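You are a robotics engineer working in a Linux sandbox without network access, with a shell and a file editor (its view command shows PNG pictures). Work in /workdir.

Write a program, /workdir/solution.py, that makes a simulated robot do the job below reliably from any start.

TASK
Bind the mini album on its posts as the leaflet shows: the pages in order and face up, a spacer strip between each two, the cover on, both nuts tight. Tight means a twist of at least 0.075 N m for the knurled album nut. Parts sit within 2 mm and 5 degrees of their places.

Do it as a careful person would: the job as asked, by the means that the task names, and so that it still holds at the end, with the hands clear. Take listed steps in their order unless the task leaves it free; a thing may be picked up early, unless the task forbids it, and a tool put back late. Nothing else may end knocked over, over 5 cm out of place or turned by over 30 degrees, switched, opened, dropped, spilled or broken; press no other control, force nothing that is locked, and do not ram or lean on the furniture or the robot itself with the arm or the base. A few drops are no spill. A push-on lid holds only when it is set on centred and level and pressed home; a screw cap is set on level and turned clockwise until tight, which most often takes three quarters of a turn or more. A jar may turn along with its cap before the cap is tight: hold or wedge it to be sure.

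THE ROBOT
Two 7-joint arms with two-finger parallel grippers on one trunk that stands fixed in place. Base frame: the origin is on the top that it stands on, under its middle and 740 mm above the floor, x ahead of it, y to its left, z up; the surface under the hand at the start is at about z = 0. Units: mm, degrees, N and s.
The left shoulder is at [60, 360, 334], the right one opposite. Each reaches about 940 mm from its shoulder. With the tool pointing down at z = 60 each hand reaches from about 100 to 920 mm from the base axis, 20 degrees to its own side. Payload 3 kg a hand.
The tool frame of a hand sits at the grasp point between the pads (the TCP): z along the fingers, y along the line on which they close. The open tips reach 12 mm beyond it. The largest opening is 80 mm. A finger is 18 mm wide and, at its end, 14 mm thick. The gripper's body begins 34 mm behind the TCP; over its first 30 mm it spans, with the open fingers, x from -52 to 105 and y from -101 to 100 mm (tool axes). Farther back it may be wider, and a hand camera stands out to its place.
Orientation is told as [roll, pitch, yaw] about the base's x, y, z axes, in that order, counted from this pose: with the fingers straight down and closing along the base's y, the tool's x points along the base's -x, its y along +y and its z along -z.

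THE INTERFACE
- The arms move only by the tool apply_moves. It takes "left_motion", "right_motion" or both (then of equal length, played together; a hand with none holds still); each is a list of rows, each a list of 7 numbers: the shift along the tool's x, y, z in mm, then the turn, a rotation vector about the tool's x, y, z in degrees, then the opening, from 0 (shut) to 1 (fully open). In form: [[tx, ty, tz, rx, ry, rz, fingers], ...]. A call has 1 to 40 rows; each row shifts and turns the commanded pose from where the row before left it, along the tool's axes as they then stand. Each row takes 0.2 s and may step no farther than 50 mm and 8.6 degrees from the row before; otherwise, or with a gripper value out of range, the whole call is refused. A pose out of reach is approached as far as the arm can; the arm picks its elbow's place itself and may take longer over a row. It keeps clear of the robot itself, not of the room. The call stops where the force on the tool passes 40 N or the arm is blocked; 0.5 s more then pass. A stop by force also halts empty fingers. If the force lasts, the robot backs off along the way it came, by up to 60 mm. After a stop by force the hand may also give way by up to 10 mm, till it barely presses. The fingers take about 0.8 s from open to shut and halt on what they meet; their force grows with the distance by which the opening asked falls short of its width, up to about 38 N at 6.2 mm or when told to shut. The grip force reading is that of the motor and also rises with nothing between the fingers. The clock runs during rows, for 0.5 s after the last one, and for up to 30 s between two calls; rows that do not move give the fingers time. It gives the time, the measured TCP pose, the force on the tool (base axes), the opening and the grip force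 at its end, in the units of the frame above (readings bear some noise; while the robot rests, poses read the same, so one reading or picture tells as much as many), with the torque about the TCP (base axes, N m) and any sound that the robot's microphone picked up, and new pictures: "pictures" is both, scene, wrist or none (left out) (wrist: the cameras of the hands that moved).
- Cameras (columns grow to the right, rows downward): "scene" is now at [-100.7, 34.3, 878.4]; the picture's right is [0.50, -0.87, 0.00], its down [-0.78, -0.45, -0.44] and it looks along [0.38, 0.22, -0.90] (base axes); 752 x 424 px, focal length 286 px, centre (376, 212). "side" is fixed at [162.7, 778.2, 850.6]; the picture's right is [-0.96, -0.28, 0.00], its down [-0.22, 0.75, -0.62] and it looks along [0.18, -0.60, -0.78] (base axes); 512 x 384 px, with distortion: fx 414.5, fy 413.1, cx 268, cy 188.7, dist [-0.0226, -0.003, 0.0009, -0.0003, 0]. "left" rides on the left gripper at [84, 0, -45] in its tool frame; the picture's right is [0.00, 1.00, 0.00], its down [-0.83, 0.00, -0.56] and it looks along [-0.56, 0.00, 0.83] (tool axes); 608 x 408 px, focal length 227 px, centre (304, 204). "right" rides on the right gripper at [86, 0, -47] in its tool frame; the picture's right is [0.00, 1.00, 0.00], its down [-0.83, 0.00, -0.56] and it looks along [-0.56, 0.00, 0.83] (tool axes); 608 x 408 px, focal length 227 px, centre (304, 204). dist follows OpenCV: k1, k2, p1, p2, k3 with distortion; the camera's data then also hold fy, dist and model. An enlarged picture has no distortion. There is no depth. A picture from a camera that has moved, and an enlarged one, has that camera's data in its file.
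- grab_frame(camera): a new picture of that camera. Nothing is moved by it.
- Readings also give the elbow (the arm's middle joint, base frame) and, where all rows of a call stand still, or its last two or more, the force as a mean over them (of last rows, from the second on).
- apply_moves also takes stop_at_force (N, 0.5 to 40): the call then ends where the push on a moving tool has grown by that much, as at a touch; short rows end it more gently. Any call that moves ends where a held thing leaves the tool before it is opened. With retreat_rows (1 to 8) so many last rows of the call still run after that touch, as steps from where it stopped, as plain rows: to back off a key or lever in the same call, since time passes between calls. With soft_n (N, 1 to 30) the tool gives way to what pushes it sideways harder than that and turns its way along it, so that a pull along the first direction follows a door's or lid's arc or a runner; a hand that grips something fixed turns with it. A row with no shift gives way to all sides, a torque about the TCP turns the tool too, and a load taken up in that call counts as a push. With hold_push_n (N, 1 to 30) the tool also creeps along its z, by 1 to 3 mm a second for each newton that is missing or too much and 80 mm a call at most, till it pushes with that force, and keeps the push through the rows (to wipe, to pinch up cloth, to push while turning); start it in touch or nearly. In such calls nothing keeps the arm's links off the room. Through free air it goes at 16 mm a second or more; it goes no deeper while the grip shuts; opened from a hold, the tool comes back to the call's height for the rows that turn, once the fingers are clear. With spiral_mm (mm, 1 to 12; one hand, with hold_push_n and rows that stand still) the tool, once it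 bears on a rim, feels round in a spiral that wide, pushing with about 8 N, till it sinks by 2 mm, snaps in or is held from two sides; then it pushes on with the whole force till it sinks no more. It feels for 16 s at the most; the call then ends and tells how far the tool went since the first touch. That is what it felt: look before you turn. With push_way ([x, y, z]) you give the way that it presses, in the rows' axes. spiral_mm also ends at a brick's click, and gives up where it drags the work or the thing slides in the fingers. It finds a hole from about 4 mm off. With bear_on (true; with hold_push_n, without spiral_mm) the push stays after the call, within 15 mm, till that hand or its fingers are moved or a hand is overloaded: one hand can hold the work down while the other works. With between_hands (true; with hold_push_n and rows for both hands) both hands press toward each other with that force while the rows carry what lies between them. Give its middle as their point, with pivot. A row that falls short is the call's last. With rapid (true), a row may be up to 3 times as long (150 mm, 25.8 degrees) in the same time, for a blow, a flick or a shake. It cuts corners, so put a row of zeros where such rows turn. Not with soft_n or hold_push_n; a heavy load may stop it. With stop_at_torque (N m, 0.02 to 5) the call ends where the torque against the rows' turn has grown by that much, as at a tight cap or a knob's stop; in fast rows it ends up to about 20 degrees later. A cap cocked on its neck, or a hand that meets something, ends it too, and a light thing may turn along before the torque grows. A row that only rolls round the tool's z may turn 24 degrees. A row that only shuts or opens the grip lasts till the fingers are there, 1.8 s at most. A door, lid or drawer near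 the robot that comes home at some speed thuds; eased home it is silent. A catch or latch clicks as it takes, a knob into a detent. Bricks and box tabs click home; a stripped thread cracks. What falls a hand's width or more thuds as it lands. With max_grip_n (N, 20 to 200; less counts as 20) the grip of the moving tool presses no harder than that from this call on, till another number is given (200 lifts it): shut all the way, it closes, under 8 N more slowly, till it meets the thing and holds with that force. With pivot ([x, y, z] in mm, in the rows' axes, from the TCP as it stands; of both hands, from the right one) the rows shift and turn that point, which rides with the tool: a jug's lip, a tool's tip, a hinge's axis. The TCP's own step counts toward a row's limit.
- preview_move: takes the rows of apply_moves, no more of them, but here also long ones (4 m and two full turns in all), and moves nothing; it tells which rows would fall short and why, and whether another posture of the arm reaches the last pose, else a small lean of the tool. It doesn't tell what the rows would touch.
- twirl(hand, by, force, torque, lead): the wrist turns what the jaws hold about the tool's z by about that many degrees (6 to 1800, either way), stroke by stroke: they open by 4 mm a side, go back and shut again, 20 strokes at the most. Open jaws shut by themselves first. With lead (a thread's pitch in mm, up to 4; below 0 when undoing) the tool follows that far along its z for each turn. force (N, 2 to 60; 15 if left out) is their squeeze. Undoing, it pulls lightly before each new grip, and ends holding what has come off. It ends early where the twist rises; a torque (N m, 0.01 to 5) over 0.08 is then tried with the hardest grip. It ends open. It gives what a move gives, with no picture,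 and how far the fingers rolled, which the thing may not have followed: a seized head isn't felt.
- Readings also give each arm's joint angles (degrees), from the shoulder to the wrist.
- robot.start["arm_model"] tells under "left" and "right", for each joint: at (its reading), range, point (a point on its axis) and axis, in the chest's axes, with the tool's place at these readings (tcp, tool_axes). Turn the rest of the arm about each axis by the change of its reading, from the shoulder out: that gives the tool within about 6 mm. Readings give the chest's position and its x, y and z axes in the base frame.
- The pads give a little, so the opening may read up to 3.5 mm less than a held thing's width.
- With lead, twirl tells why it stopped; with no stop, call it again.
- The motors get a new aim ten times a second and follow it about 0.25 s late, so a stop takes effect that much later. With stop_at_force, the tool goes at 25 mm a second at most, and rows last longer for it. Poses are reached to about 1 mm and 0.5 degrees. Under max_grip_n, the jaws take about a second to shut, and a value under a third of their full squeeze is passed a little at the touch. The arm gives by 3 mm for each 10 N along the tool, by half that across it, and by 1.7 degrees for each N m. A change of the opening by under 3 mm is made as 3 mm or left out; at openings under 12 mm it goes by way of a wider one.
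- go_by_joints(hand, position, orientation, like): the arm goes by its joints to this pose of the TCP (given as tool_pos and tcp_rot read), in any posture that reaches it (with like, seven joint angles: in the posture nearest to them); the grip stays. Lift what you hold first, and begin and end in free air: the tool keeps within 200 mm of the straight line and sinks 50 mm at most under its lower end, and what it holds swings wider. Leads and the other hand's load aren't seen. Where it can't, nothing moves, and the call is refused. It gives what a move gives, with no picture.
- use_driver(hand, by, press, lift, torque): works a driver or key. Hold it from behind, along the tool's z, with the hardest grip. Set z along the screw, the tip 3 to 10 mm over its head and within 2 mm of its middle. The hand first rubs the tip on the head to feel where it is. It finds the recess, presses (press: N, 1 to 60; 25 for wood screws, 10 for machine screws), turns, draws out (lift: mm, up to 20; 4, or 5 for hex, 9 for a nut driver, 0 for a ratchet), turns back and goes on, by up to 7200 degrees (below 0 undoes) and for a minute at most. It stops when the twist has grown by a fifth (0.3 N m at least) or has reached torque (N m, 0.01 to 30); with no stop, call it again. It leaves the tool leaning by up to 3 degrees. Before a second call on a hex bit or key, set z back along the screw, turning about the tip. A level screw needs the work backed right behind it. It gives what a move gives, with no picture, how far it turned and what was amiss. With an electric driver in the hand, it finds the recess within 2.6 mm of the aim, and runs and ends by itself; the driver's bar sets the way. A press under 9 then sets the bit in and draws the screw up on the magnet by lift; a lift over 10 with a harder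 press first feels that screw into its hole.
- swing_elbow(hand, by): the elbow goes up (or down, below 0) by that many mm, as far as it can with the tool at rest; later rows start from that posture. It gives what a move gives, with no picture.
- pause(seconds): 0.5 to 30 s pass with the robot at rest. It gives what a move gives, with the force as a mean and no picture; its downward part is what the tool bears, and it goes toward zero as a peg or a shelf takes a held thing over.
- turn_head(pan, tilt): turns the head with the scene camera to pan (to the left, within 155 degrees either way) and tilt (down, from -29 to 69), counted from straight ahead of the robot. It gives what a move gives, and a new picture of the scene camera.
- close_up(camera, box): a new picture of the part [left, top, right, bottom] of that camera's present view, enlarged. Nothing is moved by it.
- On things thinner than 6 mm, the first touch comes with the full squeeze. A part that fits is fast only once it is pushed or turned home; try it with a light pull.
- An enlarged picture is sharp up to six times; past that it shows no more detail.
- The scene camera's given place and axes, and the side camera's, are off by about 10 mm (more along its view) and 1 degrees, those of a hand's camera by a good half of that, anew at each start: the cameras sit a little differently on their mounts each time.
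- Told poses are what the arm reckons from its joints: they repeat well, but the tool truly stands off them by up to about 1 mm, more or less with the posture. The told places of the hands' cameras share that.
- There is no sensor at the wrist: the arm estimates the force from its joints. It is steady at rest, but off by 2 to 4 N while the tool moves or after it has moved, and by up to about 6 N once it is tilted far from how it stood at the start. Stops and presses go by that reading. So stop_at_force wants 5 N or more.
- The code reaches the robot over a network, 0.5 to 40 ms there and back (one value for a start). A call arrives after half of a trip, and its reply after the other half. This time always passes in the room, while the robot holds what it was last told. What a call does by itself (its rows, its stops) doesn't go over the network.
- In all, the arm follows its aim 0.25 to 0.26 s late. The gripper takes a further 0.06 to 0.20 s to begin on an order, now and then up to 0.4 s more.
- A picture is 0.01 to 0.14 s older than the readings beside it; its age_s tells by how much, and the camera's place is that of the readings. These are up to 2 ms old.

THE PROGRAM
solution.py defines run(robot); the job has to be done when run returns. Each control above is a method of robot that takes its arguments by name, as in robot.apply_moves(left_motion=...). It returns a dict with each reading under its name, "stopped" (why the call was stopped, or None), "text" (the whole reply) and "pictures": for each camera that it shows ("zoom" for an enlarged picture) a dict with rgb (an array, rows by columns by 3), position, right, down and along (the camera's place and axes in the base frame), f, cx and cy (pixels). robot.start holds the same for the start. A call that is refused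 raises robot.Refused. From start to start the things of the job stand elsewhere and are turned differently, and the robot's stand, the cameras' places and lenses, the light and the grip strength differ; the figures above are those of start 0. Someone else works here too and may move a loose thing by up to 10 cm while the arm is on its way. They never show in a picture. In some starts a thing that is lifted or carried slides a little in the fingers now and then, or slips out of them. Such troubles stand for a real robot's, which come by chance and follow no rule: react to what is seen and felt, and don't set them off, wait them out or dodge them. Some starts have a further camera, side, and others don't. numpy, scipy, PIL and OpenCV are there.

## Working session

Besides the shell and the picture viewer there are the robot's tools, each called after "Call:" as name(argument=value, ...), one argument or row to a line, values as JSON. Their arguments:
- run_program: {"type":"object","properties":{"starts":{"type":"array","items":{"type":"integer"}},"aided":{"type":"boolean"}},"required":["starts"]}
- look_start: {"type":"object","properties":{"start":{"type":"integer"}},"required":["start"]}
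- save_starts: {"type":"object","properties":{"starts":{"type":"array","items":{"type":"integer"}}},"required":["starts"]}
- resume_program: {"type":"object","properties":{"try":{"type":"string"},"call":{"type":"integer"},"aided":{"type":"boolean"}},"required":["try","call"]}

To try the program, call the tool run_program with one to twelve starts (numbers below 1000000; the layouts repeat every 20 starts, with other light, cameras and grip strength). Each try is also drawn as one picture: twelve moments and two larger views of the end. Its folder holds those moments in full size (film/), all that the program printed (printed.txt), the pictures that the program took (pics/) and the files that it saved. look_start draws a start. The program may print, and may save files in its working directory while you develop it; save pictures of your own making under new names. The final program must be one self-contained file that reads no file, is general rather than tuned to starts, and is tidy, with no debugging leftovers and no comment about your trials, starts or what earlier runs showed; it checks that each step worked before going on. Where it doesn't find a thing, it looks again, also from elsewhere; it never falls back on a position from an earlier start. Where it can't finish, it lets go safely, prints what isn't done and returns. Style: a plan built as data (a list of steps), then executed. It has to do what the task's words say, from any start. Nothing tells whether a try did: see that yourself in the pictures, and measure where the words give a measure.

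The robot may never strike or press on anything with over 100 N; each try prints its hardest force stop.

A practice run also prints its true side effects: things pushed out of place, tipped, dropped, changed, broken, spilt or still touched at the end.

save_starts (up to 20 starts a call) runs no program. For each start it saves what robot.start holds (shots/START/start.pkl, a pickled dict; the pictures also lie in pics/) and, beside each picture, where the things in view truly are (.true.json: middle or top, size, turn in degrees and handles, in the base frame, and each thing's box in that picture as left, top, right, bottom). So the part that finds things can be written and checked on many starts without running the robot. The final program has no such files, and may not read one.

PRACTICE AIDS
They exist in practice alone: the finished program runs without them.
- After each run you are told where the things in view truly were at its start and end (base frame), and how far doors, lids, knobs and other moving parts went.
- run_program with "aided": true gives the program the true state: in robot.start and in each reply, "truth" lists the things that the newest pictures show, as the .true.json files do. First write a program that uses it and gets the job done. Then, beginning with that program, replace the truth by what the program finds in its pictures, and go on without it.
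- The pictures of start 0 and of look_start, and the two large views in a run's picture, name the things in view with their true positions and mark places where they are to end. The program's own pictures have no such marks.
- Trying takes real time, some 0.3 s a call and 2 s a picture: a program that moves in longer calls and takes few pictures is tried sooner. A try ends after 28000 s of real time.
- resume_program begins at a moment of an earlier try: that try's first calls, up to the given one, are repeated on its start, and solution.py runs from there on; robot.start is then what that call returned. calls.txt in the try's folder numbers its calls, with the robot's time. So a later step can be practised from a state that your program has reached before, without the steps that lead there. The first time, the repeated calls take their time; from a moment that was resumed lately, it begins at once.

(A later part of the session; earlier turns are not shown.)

View /workdir/dev/m0.png

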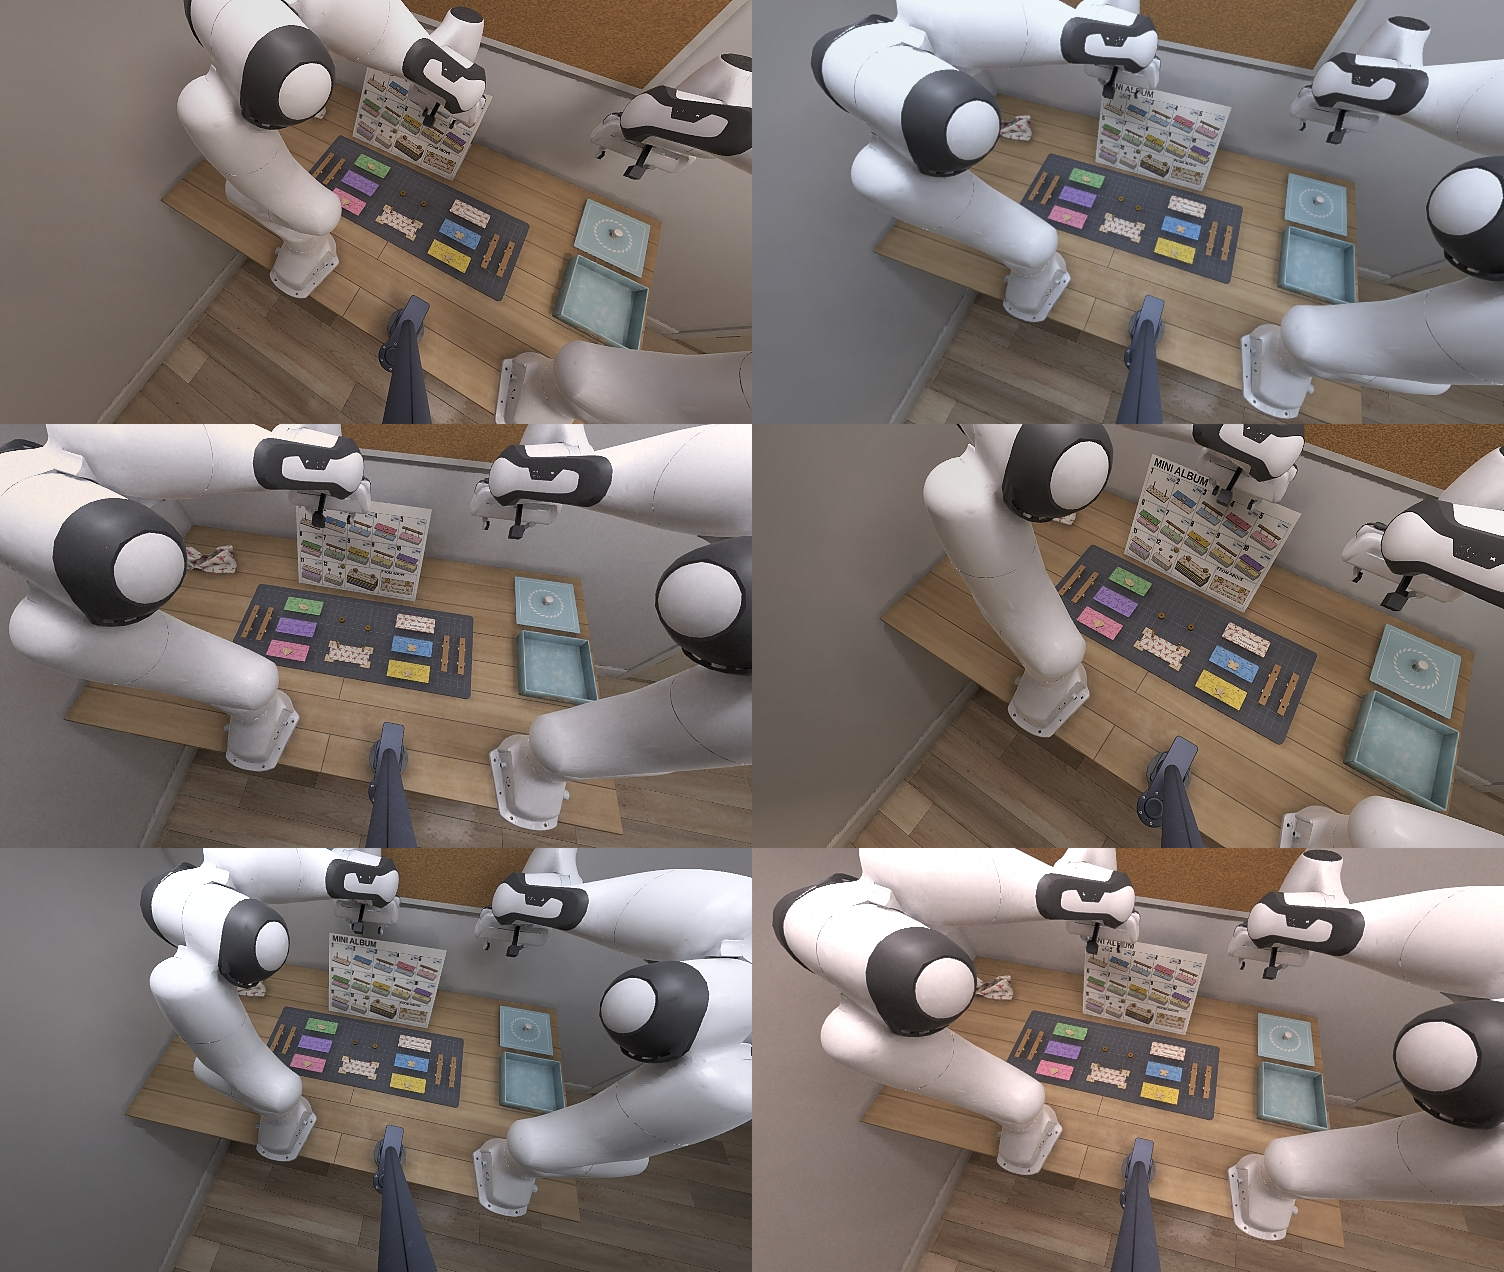

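```bash
cd /workdir; cat > dev/lib0.py <<'E'
import numpy as np, cv2, pickle
from scipy.spatial.transform import Rotation as Rot
DOWN = np.diag([-1.0, 1.0, -1.0])
def R_of(rpy): return Rot.from_euler('xyz', rpy, degrees=True).as_matrix() @ DOWN
class Arm:
    def __init__(s, robot, side):
        s.r=robot; s.side=side; s.take(robot.start); s.open=s.last[side+'_gripper_width']/80
    def take(s,rep):
        s.last=rep; s.p=np.array(rep[s.side+'_tool_pos']); s.R=R_of(rep[s.side+'_tcp_rot']); s.F=np.array(rep[s.side+'_force']); s.T=np.array(rep[s.side+'_ft_torque']); s.w=rep[s.side+'_gripper_width']; return rep
    def rows(s,way,step=40,turn=8):
        out=[];p,R=s.p,s.R
        for (q,Q) in way:
            q=np.array(q,float); rv=Rot.from_matrix(R.T@Q).as_rotvec()
            n=max(1,int(np.ceil(max(np.linalg.norm(q-p)/step,np.degrees(np.linalg.norm(rv))/turn))))
            for i in range(n):
                Ri=R@Rot.from_rotvec(rv*i/n).as_matrix()
                out.append([*(Ri.T@(q-p)/n),*np.degrees(rv/n),s.open])
            p,R=q,Q
        return [[float(x) for x in r] for r in out]
    def go(s,*way,step=40,**kw):
        rows=s.rows(way,step)
        for i in range(0,len(rows),40):
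            rep=s.take(s.r.apply_moves(**{s.side+'_motion':rows[i:i+40]},**kw))
            if rep['stopped']: print('STOP',rep['stopped']); break
        return rep
    def grip(s,w,**kw):
        s.open=w/80
        return s.take(s.r.apply_moves(**{s.side+'_motion':[[0,0,0,0,0,0,s.open]]},**kw))
    def say(s,t=''):
        l=s.last
        print(t,'t',l['time'],s.p,l[s.side+'_tcp_rot'],'F',s.F,'T',s.T,'w',s.w,l[s.side+'_grip_force'],l[s.side+'_joint angles'],l['stopped'])
E
cat dev/lib0.py > solution.py; cat >> solution.py <<'E'
def run(robot):
    L=Arm(robot,'left'); P={}
    def shot(name,cam,box=None):
        rep=robot.close_up(camera=cam,box=box) if box else robot.grab_frame(camera=cam)
        P[name]=list(rep['pictures'].values())[0]
        print(name,list(rep),rep['text'],{k:(v if k!='rgb' else v.shape) for k,v in P[name].items()})
    L.go(([450,192,330],R_of([0,0,0]))); L.say()
    L.go(([400,290,330],R_of([0,0,0]))); L.say()
    shot('leaf','left')
    shot('leafz','left',[104,40,504,340])
    L.go(([350,170,200],R_of([0,25,0]))); L.say()
    shot('over','left')
    L.go(([300,170,110],R_of([0,0,0]))); L.say()
    shot('back','left')
    shot('backz','left',[154,60,454,260])
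    L.go(([380,170,90],R_of([0,0,0]))); L.say()
    shot('nuts','left')
    shot('nutsz','left',[204,140,404,270])
    L.go(([340,360,110],R_of([0,0,0]))); L.say()
    shot('pages','left')
    shot('pagesz','left',[104,0,504,340])
    L.go(([335,490,110],R_of([0,0,0]))); L.say()
    shot('sp','left')
    shot('spz','left',[104,0,504,340])
    L.go(([335,490,100],R_of([0,0,90]))); L.say()
    shot('sp2','left')
    shot('sp2z','left',[154,100,454,300])
    L.go(([335,600,250],R_of([0,0,90]))); L.say()
    print(robot.turn_head(pan=20,tilt=55)['text'])
    shot('sc','scene',[300,110,452,230])
    shot('sc2','scene',[290,190,540,330])
    L.go(([340,300,200],R_of([0,0,0])),([340,-20,110],R_of([0,0,0]))); L.say()
    shot('pages2','left')
    shot('pages2z','left',[104,0,504,340])
    pickle.dump(P,open('P.pkl','wb'))
E
```

```text
(no output)
```

Call:
run_program(
  starts=[0],
  aided=true,
)

```text
start 0: the program ran to its end; ended at 21 s after 28 calls; force stops 0; side effects: none; picture: runs/002_start0/film.png
truly, at the start (base frame, mm): blue album page middle [340.0, -20.0, 18.0], turned -90.0 degrees; spacer strip middle [335.0, 465.0, 16.0], turned 0.0 degrees; pink album page middle [255.0, 360.0, 18.0], turned -90.0 degrees; spacer strip middle [335.0, -125.0, 16.0], turned 0.0 degrees; green album page middle [425.0, 360.0, 18.0], turned -90.0 degrees; spacer strip middle [335.0, 515.0, 16.0], turned 0.0 degrees; yellow album page middle [255.0, -20.0, 18.0], turned -90.0 degrees; spacer strip middle [335.0, -175.0, 16.0], turned 0.0 degrees; purple album page middle [340.0, 360.0, 16.0], turned -90.0 degrees; rose-print album cover middle [425.0, -20.0, 16.0], turned -90.0 degrees; knurled album nut middle [380.0, 210.0, 12.0],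 turned -90.0 degrees; knurled album nut middle [380.0, 130.0, 12.0], turned -90.0 degrees; mini album leaflet middle [613.0, 295.0, 133.0], turned -89.0 degrees; grey craft board middle [350.0, 170.0, 7.0], turned -90.0 degrees; keepsake lid middle [590.0, -450.0, 19.0], turned -90.0 degrees; album back with posts middle [280.0, 170.0, 30.0], turned -90.0 degrees
truly, at the end (base frame, mm): blue album page middle [340.0, -20.0, 18.0], turned -90.0 degrees; spacer strip middle [335.0, 465.0, 16.0], turned 0.0 degrees; pink album page middle [255.0, 360.0, 18.0], turned -90.0 degrees; spacer strip middle [335.0, -125.0, 16.0], turned 0.0 degrees; green album page middle [425.0, 360.0, 18.0], turned -90.0 degrees; spacer strip middle [335.0, 515.0, 16.0], turned 0.0 degrees; yellow album page middle [255.0, -20.0, 18.0], turned -90.0 degrees; spacer strip middle [335.0, -175.0, 16.0], turned 0.0 degrees; purple album page middle [340.0, 360.0, 16.0], turned -90.0 degrees; rose-print album cover middle [425.0, -20.0, 16.0], turned -90.0 degrees; knurled album nut middle [380.0, 210.0, 12.0], turned -90.0 degrees; knurled album nut middle [380.0, 130.0, 12.0], turned -90.0 degrees; grey craft board middle [350.0, 170.0, 7.0], turned -90.0 degrees; album back with posts middle [280.0, 170.0, 30.0], turned -90.0 degrees; keepsake lid middle [590.0, -450.0, 19.0], turned -90.0 degrees; keepsake box middle [345.0, -450.0, 24.0], turned -90.0 degrees
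 608, 3)}
 t 14.3 [333.7 600.1 250. ] [-0.1, -0.2, 90.1] F [ 0.5 -2.1  0.6] T [ 0.3  -0.02  0.08] w 80.0 0.1 [-92.0, -40.0, 52.2, 156.0, 37.1, 57.1, 20.5] None
time: 15.4
left_tool_pos: [333.9, 599.8, 249.8]
left_tcp_rot: [-0.1, -0.2, 90.1]
left_force: [0.7, -1.8, 0.8]
left_ft_torque: [0.25, 0.0, 0.07]
left_gripper_width: 80.0
left_grip_force: 0.1
left_joint angles: [-91.9, -40.0, 52.2, 156.1, 37.1, 57.0, 20.5]
left_elbow: [131.0, 198.0, 608.8]
right_tool_pos: [610.4, -279.9, 268.7]
right_tcp_rot: [0.0, 0.0, 0.0]
right_force: [1.8, -0.3, 1.0]
right_ft_torque: [0.09, 0.15, 0.02]
right_gripper_width: 80.0
right_grip_force: 0.1
right_joint angles: [4.9, 5.4, 3.5, 121.6, -0.5, 53.0, 8.6]
right_elbow: [171.0, -346.2, 640.8]
chest position: [-0.1, -0.1, 333.9]
chest axes: [[1.0, 0.0, 0.0], [0.0, 1.0, 0.0], [0.0, 0.0, 1.0]]
head pan, tilt: [20.1, 55.0]
sc ['stopped', 'text', '3.53 times; it has an f, cx and cy of its own', 'truth', 'pictures'] 3.53 times; it has an f, cx and cy of its own {'position': array([-84.1,  27.7, 890.2]), 'right': array([ 0.3431, -0.9393,  0.    ]), 'down': array([-0.7695, -0.2811, -0.5734]), 'along': array([ 0.5386,  0.1967, -0.8193]), 'f': 1010.1, 'cx': 376.0, 'cy': 360.4, 'age_s': 0.021, 'rgb': (424, 752, 3)}
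sc2 ['stopped', 'text', '3.01 times; it has an f, cx and cy of its own', 'truth', 'pictures'] 3.01 times; it has an f, cx and cy of its own {'position': array([-84.1,  27.7, 890.2]), 'right': array([ 0.3431, -0.9393,  0.    ]), 'down': array([-0.7695, -0.2811, -0.5734]), 'along': array([ 0.5386,  0.1967, -0.8193]), 'f': 859.9, 'cx': 258.7, 'cy': 67.6, 'age_s': 0.031, 'rgb': (424, 752, 3)}
 t 20.9 [340.6 -20.4 112.3] [-0.2, -0.3, 0.1] F [-1.1 -0.4  0.4] T [ 0.09 -0.17 -0.03] w 80.0 0.1 [-47.1, -46.7, 105.0, 137.5, 65.3, 50.4, 10.3] None
pages2 ['stopped', 'text', 'taken', 'truth', 'pictures'] taken {'position': array([254.5, -19.9, 156.3]), 'right': array([-0.0017,  1.    , -0.0031]), 'down': array([0.823 , 0.0032, 0.568 ]), 'along': array([ 0.568 , -0.0016, -0.823 ]), 'f': 227.2, 'cx': 304.0, 'cy': 204.0, 'age_s': 0.035, 'rgb': (408, 608, 3)}
pages2z ['stopped', 'text', '1.20 times; it has an f, cx and cy of its own', 'truth', 'pictures'] 1.20 times; it has an f, cx and cy of its own {'position': array([254.5, -19.9, 156.3]), 'right': array([-0.0017,  1.    , -0.003 ]), 'down': array([0.823 , 0.0032, 0.568 ]), 'along': array([ 0.568 , -0.0015, -0.823 ]), 'f': 272.6, 'cx': 304.0, 'cy': 244.8, 'age_s': 0.045, 'rgb': (408, 608, 3)}
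```

```bash
cd /workdir; ls runs runs/002_start0 runs/002_start0/pics; cat runs/002_start0/calls.txt; grep -a ' t ' runs/002_start0/printed.txt; cd runs/002_start0; python3 -c "
import pickle,cv2,numpy as np
P=pickle.load(open('P.pkl','rb'))
g=lambda n:P[n]['rgb'][::-1,::-1,::-1]
cv2.imwrite('/workdir/dev/a.png',np.vstack([np.hstack([g('leaf'),g('leafz')]),np.hstack([g('over'),g('back')]),np.hstack([g('backz'),g('nutsz')])]))
cv2.imwrite('/workdir/dev/b.png',np.vstack([np.hstack([g('pages'),g('pages2')]),np.hstack([g('sp'),g('sp2')]),np.hstack([g('sp2z'),g('nuts')])]))
cv2.imwrite('/workdir/dev/c.png',np.vstack([P['sc']['rgb'],P['sc2']['rgb']])[...,::-1])
"
```

```text
runs:
002_start0

runs/002_start0:
P.pkl
calls.txt
film
film.png
pics
printed.txt
solution.py

runs/002_start0/pics:
000_left.json
000_left.png
000_right.json
000_right.png
000_scene.json
000_scene.png
000_side.json
000_side.png
003_left.json
003_left.png
004_zoom.json
004_zoom.png
006_left.json
006_left.png
009_left.json
009_left.png
010_zoom.json
010_zoom.png
012_left.json
012_left.png
013_zoom.json
013_zoom.png
015_left.json
015_left.png
016_zoom.json
016_zoom.png
018_left.json
018_left.png
019_zoom.json
019_zoom.png
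022_left.json
022_left.png
023_zoom.json
023_zoom.png
025_scene.json
025_scene.png
026_zoom.json
026_zoom.png
027_zoom.json
027_zoom.png
030_left.json
030_left.png
031_zoom.json
031_zoom.png
1 1.1 s apply_moves
2 2.2 s apply_moves
3 2.3 s grab_frame
4 2.3 s close_up
5 3.9 s apply_moves
6 3.9 s grab_frame
7 5.3 s apply_moves
8 5.3 s grab_frame
9 5.3 s close_up
10 6.4 s apply_moves
11 6.4 s grab_frame
12 6.4 s close_up
13 8.2 s apply_moves
14 8.2 s grab_frame
15 8.2 s close_up
16 9.7 s apply_moves
17 9.7 s grab_frame
18 9.7 s close_up
19 12.6 s apply_moves
20 12.6 s grab_frame
21 12.6 s close_up
22 14.3 s apply_moves
23 15.4 s turn_head
24 15.4 s close_up
25 15.5 s close_up
26 20.9 s apply_moves
27 20.9 s grab_frame
28 20.9 s close_up
 t 1.1 [450.5 191.3 330.4] [-0.1, -0.1, 0.0] F [ 1.2 -2.1 -0.4] T [0.19 0.02 0.1 ] w 80.0 0.1 [-5.2, -23.7, 26.7, 140.9, 11.9, 60.8, 13.7] None
 t 2.2 [399.5 290.1 329.6] [-0.2, 0.0, 0.0] F [ 1.  -2.   0.7] T [0.23 0.02 0.02] w 80.0 0.1 [-6.0, -37.8, 16.2, 153.1, 11.2, 64.0, 2.0] None
 t 3.9 [350.6 170.7 199.6] [0.2, 25.1, 0.2] F [-2.3  0.5  1.2] T [ 0.06 -0.17  0.24] w 80.0 0.1 [-0.1, -10.5, 28.0, 148.4, 17.4, 65.1, 15.9] None
 t 5.3 [299.1 171.  110.4] [-0.1, 0.2, -0.1] F [ 1.1 -1.2  1.5] T [ 0.28  0.07 -0.08] w 80.0 0.1 [7.4, -12.2, 38.4, 172.2, 24.3, 19.0, 22.0] None
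 t 6.4 [381.3 169.5  90.2] [0.2, -0.2, -0.1] F [-0.5 -1.1  1.2] T [ 0.01 -0.01  0.06] w 80.0 0.1 [-9.1, 4.6, 37.2, 160.5, -11.2, 16.1, 38.7] None
 t 8.2 [339.3 360.1 109.2] [-0.2, -0.3, -0.2] F [ 0.3 -4.   0.4] T [0.47 0.01 0.01] w 80.0 0.1 [-47.9, -23.6, 65.6, 173.8, 54.9, 26.5, -36.1] None
 t 9.7 [334.5 490.5 110.9] [0.1, 0.1, 0.1] F [ 0.9 -2.4  1.4] T [ 0.38  0.07 -0.01] w 80.0 0.1 [-72.4, -16.3, 58.9, 171.1, 39.2, 22.1, -51.5] None
 t 12.6 [335.2 489.5 100.4] [0.4, -0.1, 90.1] F [ 0.6 -1.2  0.8] T [0.18 0.05 0.  ] w 80.0 0.1 [-89.5, -21.7, 80.4, 168.7, 55.5, 26.1, 27.6] None
 t 14.3 [333.7 600.1 250. ] [-0.1, -0.2, 90.1] F [ 0.5 -2.1  0.6] T [ 0.3  -0.02  0.08] w 80.0 0.1 [-92.0, -40.0, 52.2, 156.0, 37.1, 57.1, 20.5] None
 t 20.9 [340.6 -20.4 112.3] [-0.2, -0.3, 0.1] F [-1.1 -0.4  0.4] T [ 0.09 -0.17 -0.03] w 80.0 0.1 [-47.1, -46.7, 105.0, 137.5, 65.3, 50.4, 10.3] None
```

View /workdir/dev/a.png

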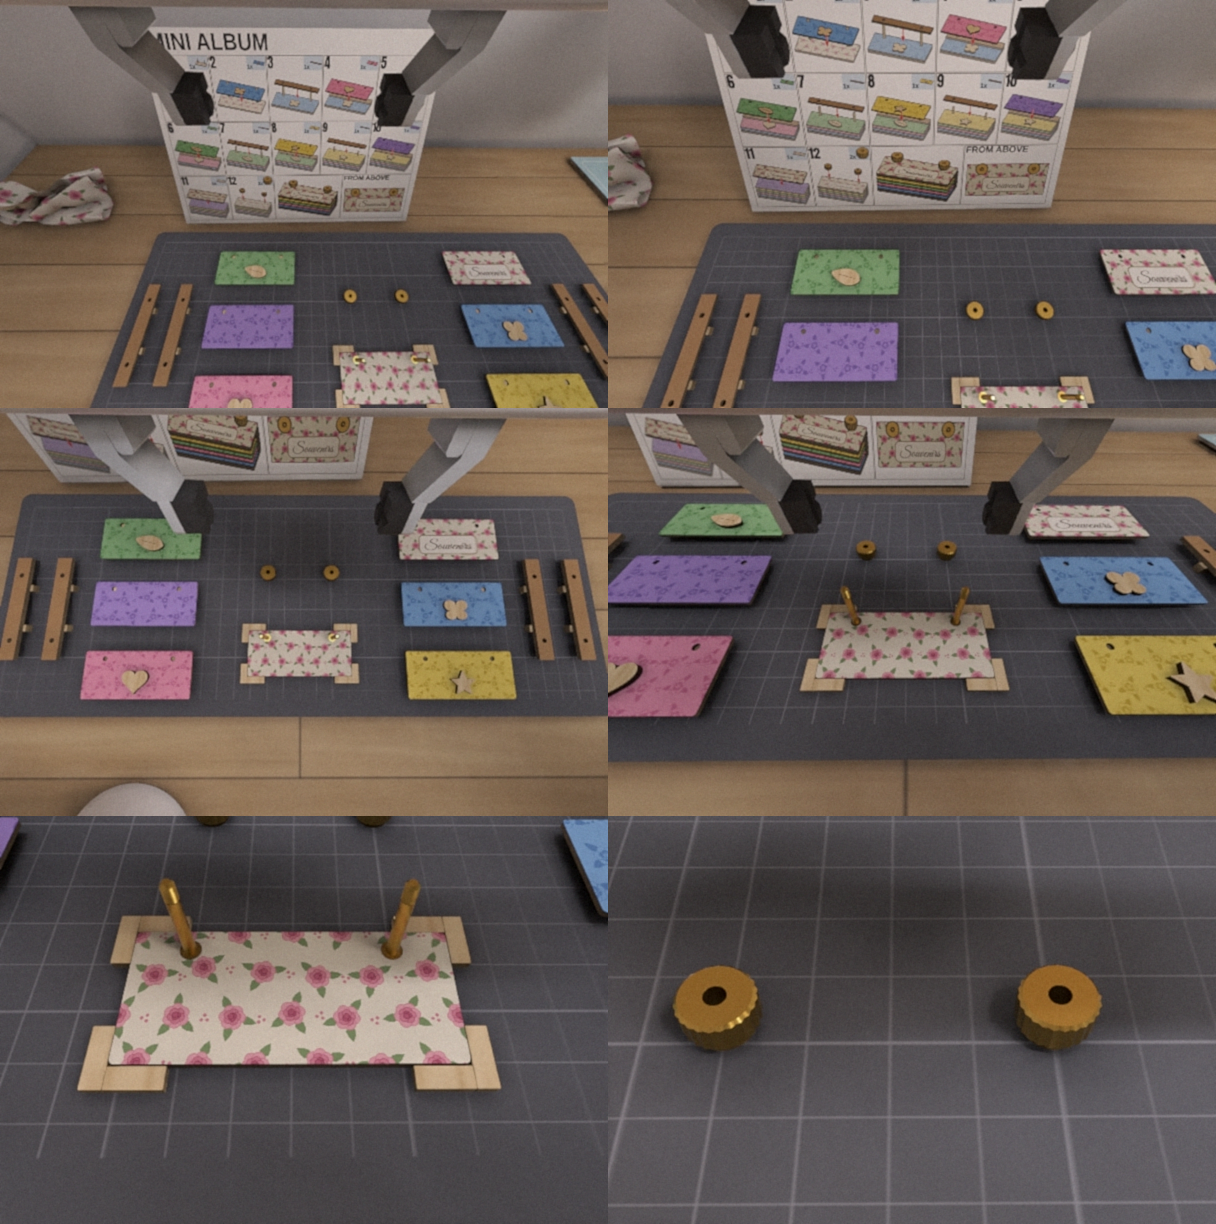

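View /workdir/dev/b.png

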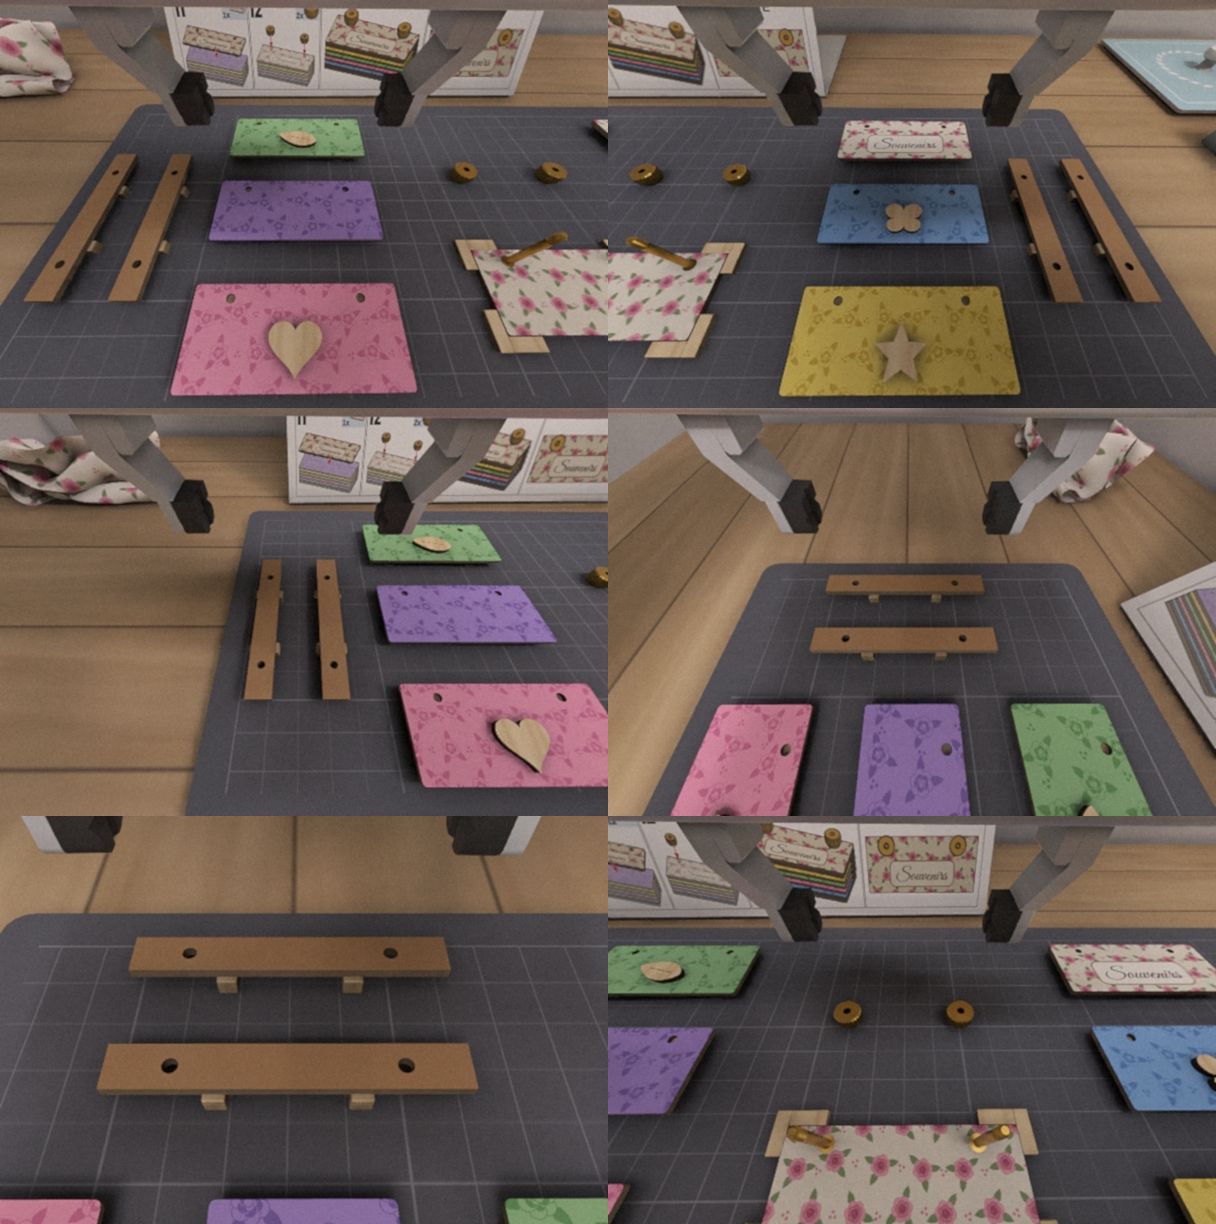

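View /workdir/dev/c.png

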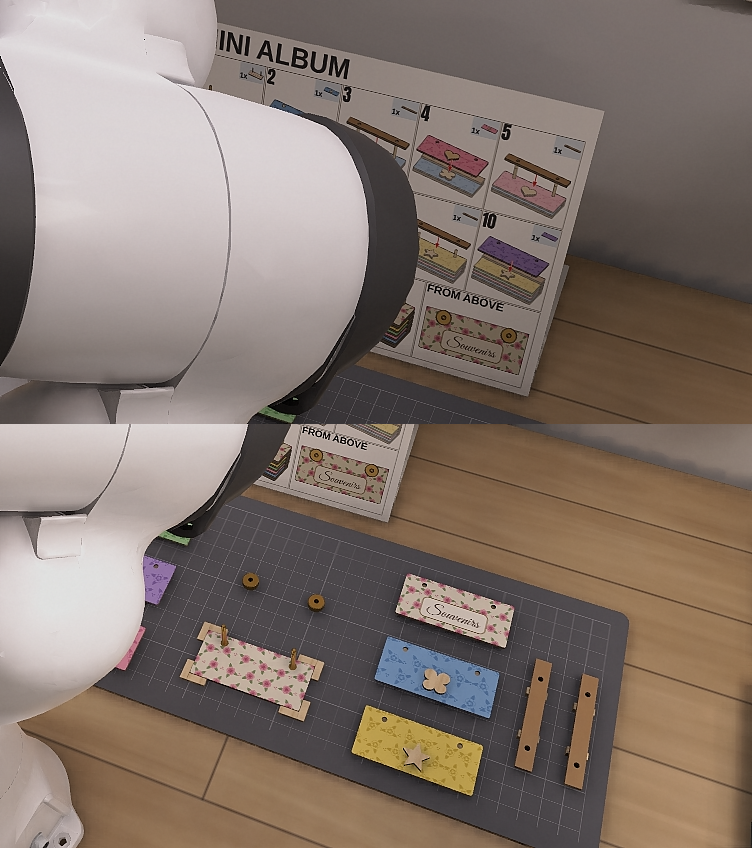

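```bash
cd /workdir; python3 -c "
import pickle
for s in range(20):
    st=pickle.load(open(f'shots/{s}/start.pkl','rb'))
    print(s,st['arm_model']['left']['point'][0],st['arm_model']['right']['point'][0],st['left_joint angles'])
import cv2,numpy as np
ims=[cv2.imread(f'shots/{s}/pics/000_scene.png') for s in (6,8,17,18,19,12)]
cv2.imwrite(f'dev/m1.png',np.vstack([np.hstack(ims[i:i+2]) for i in (0,2,4)]))
"
cat dev/lib0.py > solution.py; cat >> solution.py <<'E'
def run(robot):
    T=robot.start['truth']
    if isinstance(T,dict): print(T.keys())
    b=[t for t in T if 'board' in t['name']][0]['centre']
    rel={'album':(-70,0),'pink':(-95,190),'purple':(-10,190),'green':(75,190),'yellow':(-95,-190),'cover':(75,-190),'spL1':(-15,295),'spL2':(-15,345),'spR2':(-15,-345)}
    first=True
    for n,(dx,dy) in rel.items():
        for side in ('left','right'):
            A=Arm(robot,side)
            for yaw in ((0,180) if n.startswith('sp') else (90,-90)):
                p=np.array([b[0]+dx,b[1]+dy,24.])
                if np.hypot(p[0]-60,p[1]-(360 if side=='left' else -360))>850: continue
                R=R_of([0,0,yaw-0.01])
                rows=A.rows([([400,A.p[1],300],A.R),(p+[0,0,80],R),(p,R)],step=1000,turn=200)
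                try:
                    rep=robot.preview_move(**{side+'_motion':rows})
                    if first: print({k:v for k,v in rep.items() if k!='truth'}); first=False
                    print(n,p,side,yaw,'|',rep['text'].replace('\n',' / '))
                except robot.Refused as e: print(n,side,yaw,'refused',e)
E
```

```text
0 [60.0, 360.0, 0.0] [60.0, -360.0, 0.0] [-9.5, -3.4, 29.2, 134.7, 2.3, 48.4, 18.2]
1 [60.0, 360.0, 0.0] [60.0, -360.0, 0.0] [6.5, -9.5, 5.4, 128.4, 1.0, 61.1, 11.4]
2 [60.0, 360.0, 0.0] [60.0, -360.0, 0.0] [7.4, -12.1, 6.4, 133.4, 1.6, 58.7, 12.9]
3 [60.0, 360.0, 0.0] [60.0, -360.0, 0.0] [15.4, 1.9, 4.4, 120.0, -0.2, 58.1, 19.9]
4 [60.0, 360.0, 0.0] [60.0, -360.0, 0.0] [9.5, 10.0, 4.5, 107.5, -0.9, 62.5, 14.3]
5 [60.0, 360.0, 0.0] [60.0, -360.0, 0.0] [9.7, -9.2, 5.0, 127.6, 0.9, 61.5, 14.1]
6 [60.0, 360.0, 0.0] [60.0, -360.0, 0.0] [-8.3, -6.2, 2.9, 137.9, 0.4, 48.4, -5.8]
7 [60.0, 360.0, 0.0] [60.0, -360.0, 0.0] [52.2, -24.7, -34.0, 144.3, -16.1, 57.7, 29.5]
8 [60.0, 360.0, 0.0] [60.0, -360.0, 0.0] [-8.0, -7.0, 0.4, 137.4, 0.0, 49.7, -7.7]
9 [60.0, 360.0, 0.0] [60.0, -360.0, 0.0] [1.8, -8.9, 19.6, 134.9, 3.7, 53.6, 18.9]
10 [60.0, 360.0, 0.0] [60.0, -360.0, 0.0] [7.3, -0.7, 4.5, 123.3, 0.1, 57.5, 11.8]
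11 [60.0, 360.0, 0.0] [60.0, -360.0, 0.0] [7.2, 8.1, 4.9, 115.8, -0.8, 56.1, 12.5]
12 [60.0, 360.0, 0.0] [60.0, -360.0, 0.0] [14.0, 1.7, 5.8, 123.1, -0.2, 55.2, 19.9]
13 [60.0, 360.0, 0.0] [60.0, -360.0, 0.0] [18.8, -4.8, 4.4, 130.1, 0.4, 54.7, 23.0]
14 [60.0, 360.0, 0.0] [60.0, -360.0, 0.0] [5.8, -0.9, 2.6, 123.2, 0.0, 57.6, 8.3]
15 [60.0, 360.0, 0.0] [60.0, -360.0, 0.0] [6.6, -8.2, 6.0, 133.1, 1.1, 55.1, 12.0]
16 [60.0, 360.0, 0.0] [60.0, -360.0, 0.0] [8.4, -9.6, 5.9, 137.3, 1.3, 52.1, 13.6]
17 [60.0, 360.0, 0.0] [60.0, -360.0, 0.0] [3.1, -18.5, 1.9, 145.0, 0.7, 53.6, 4.5]
18 [60.0, 360.0, 0.0] [60.0, -360.0, 0.0] [4.4, -17.7, 3.0, 143.2, 1.1, 54.5, 6.6]
19 [60.0, 360.0, 0.0] [60.0, -360.0, 0.0] [24.1, 6.0, 6.9, 113.9, -0.8, 60.1, 31.3]
```

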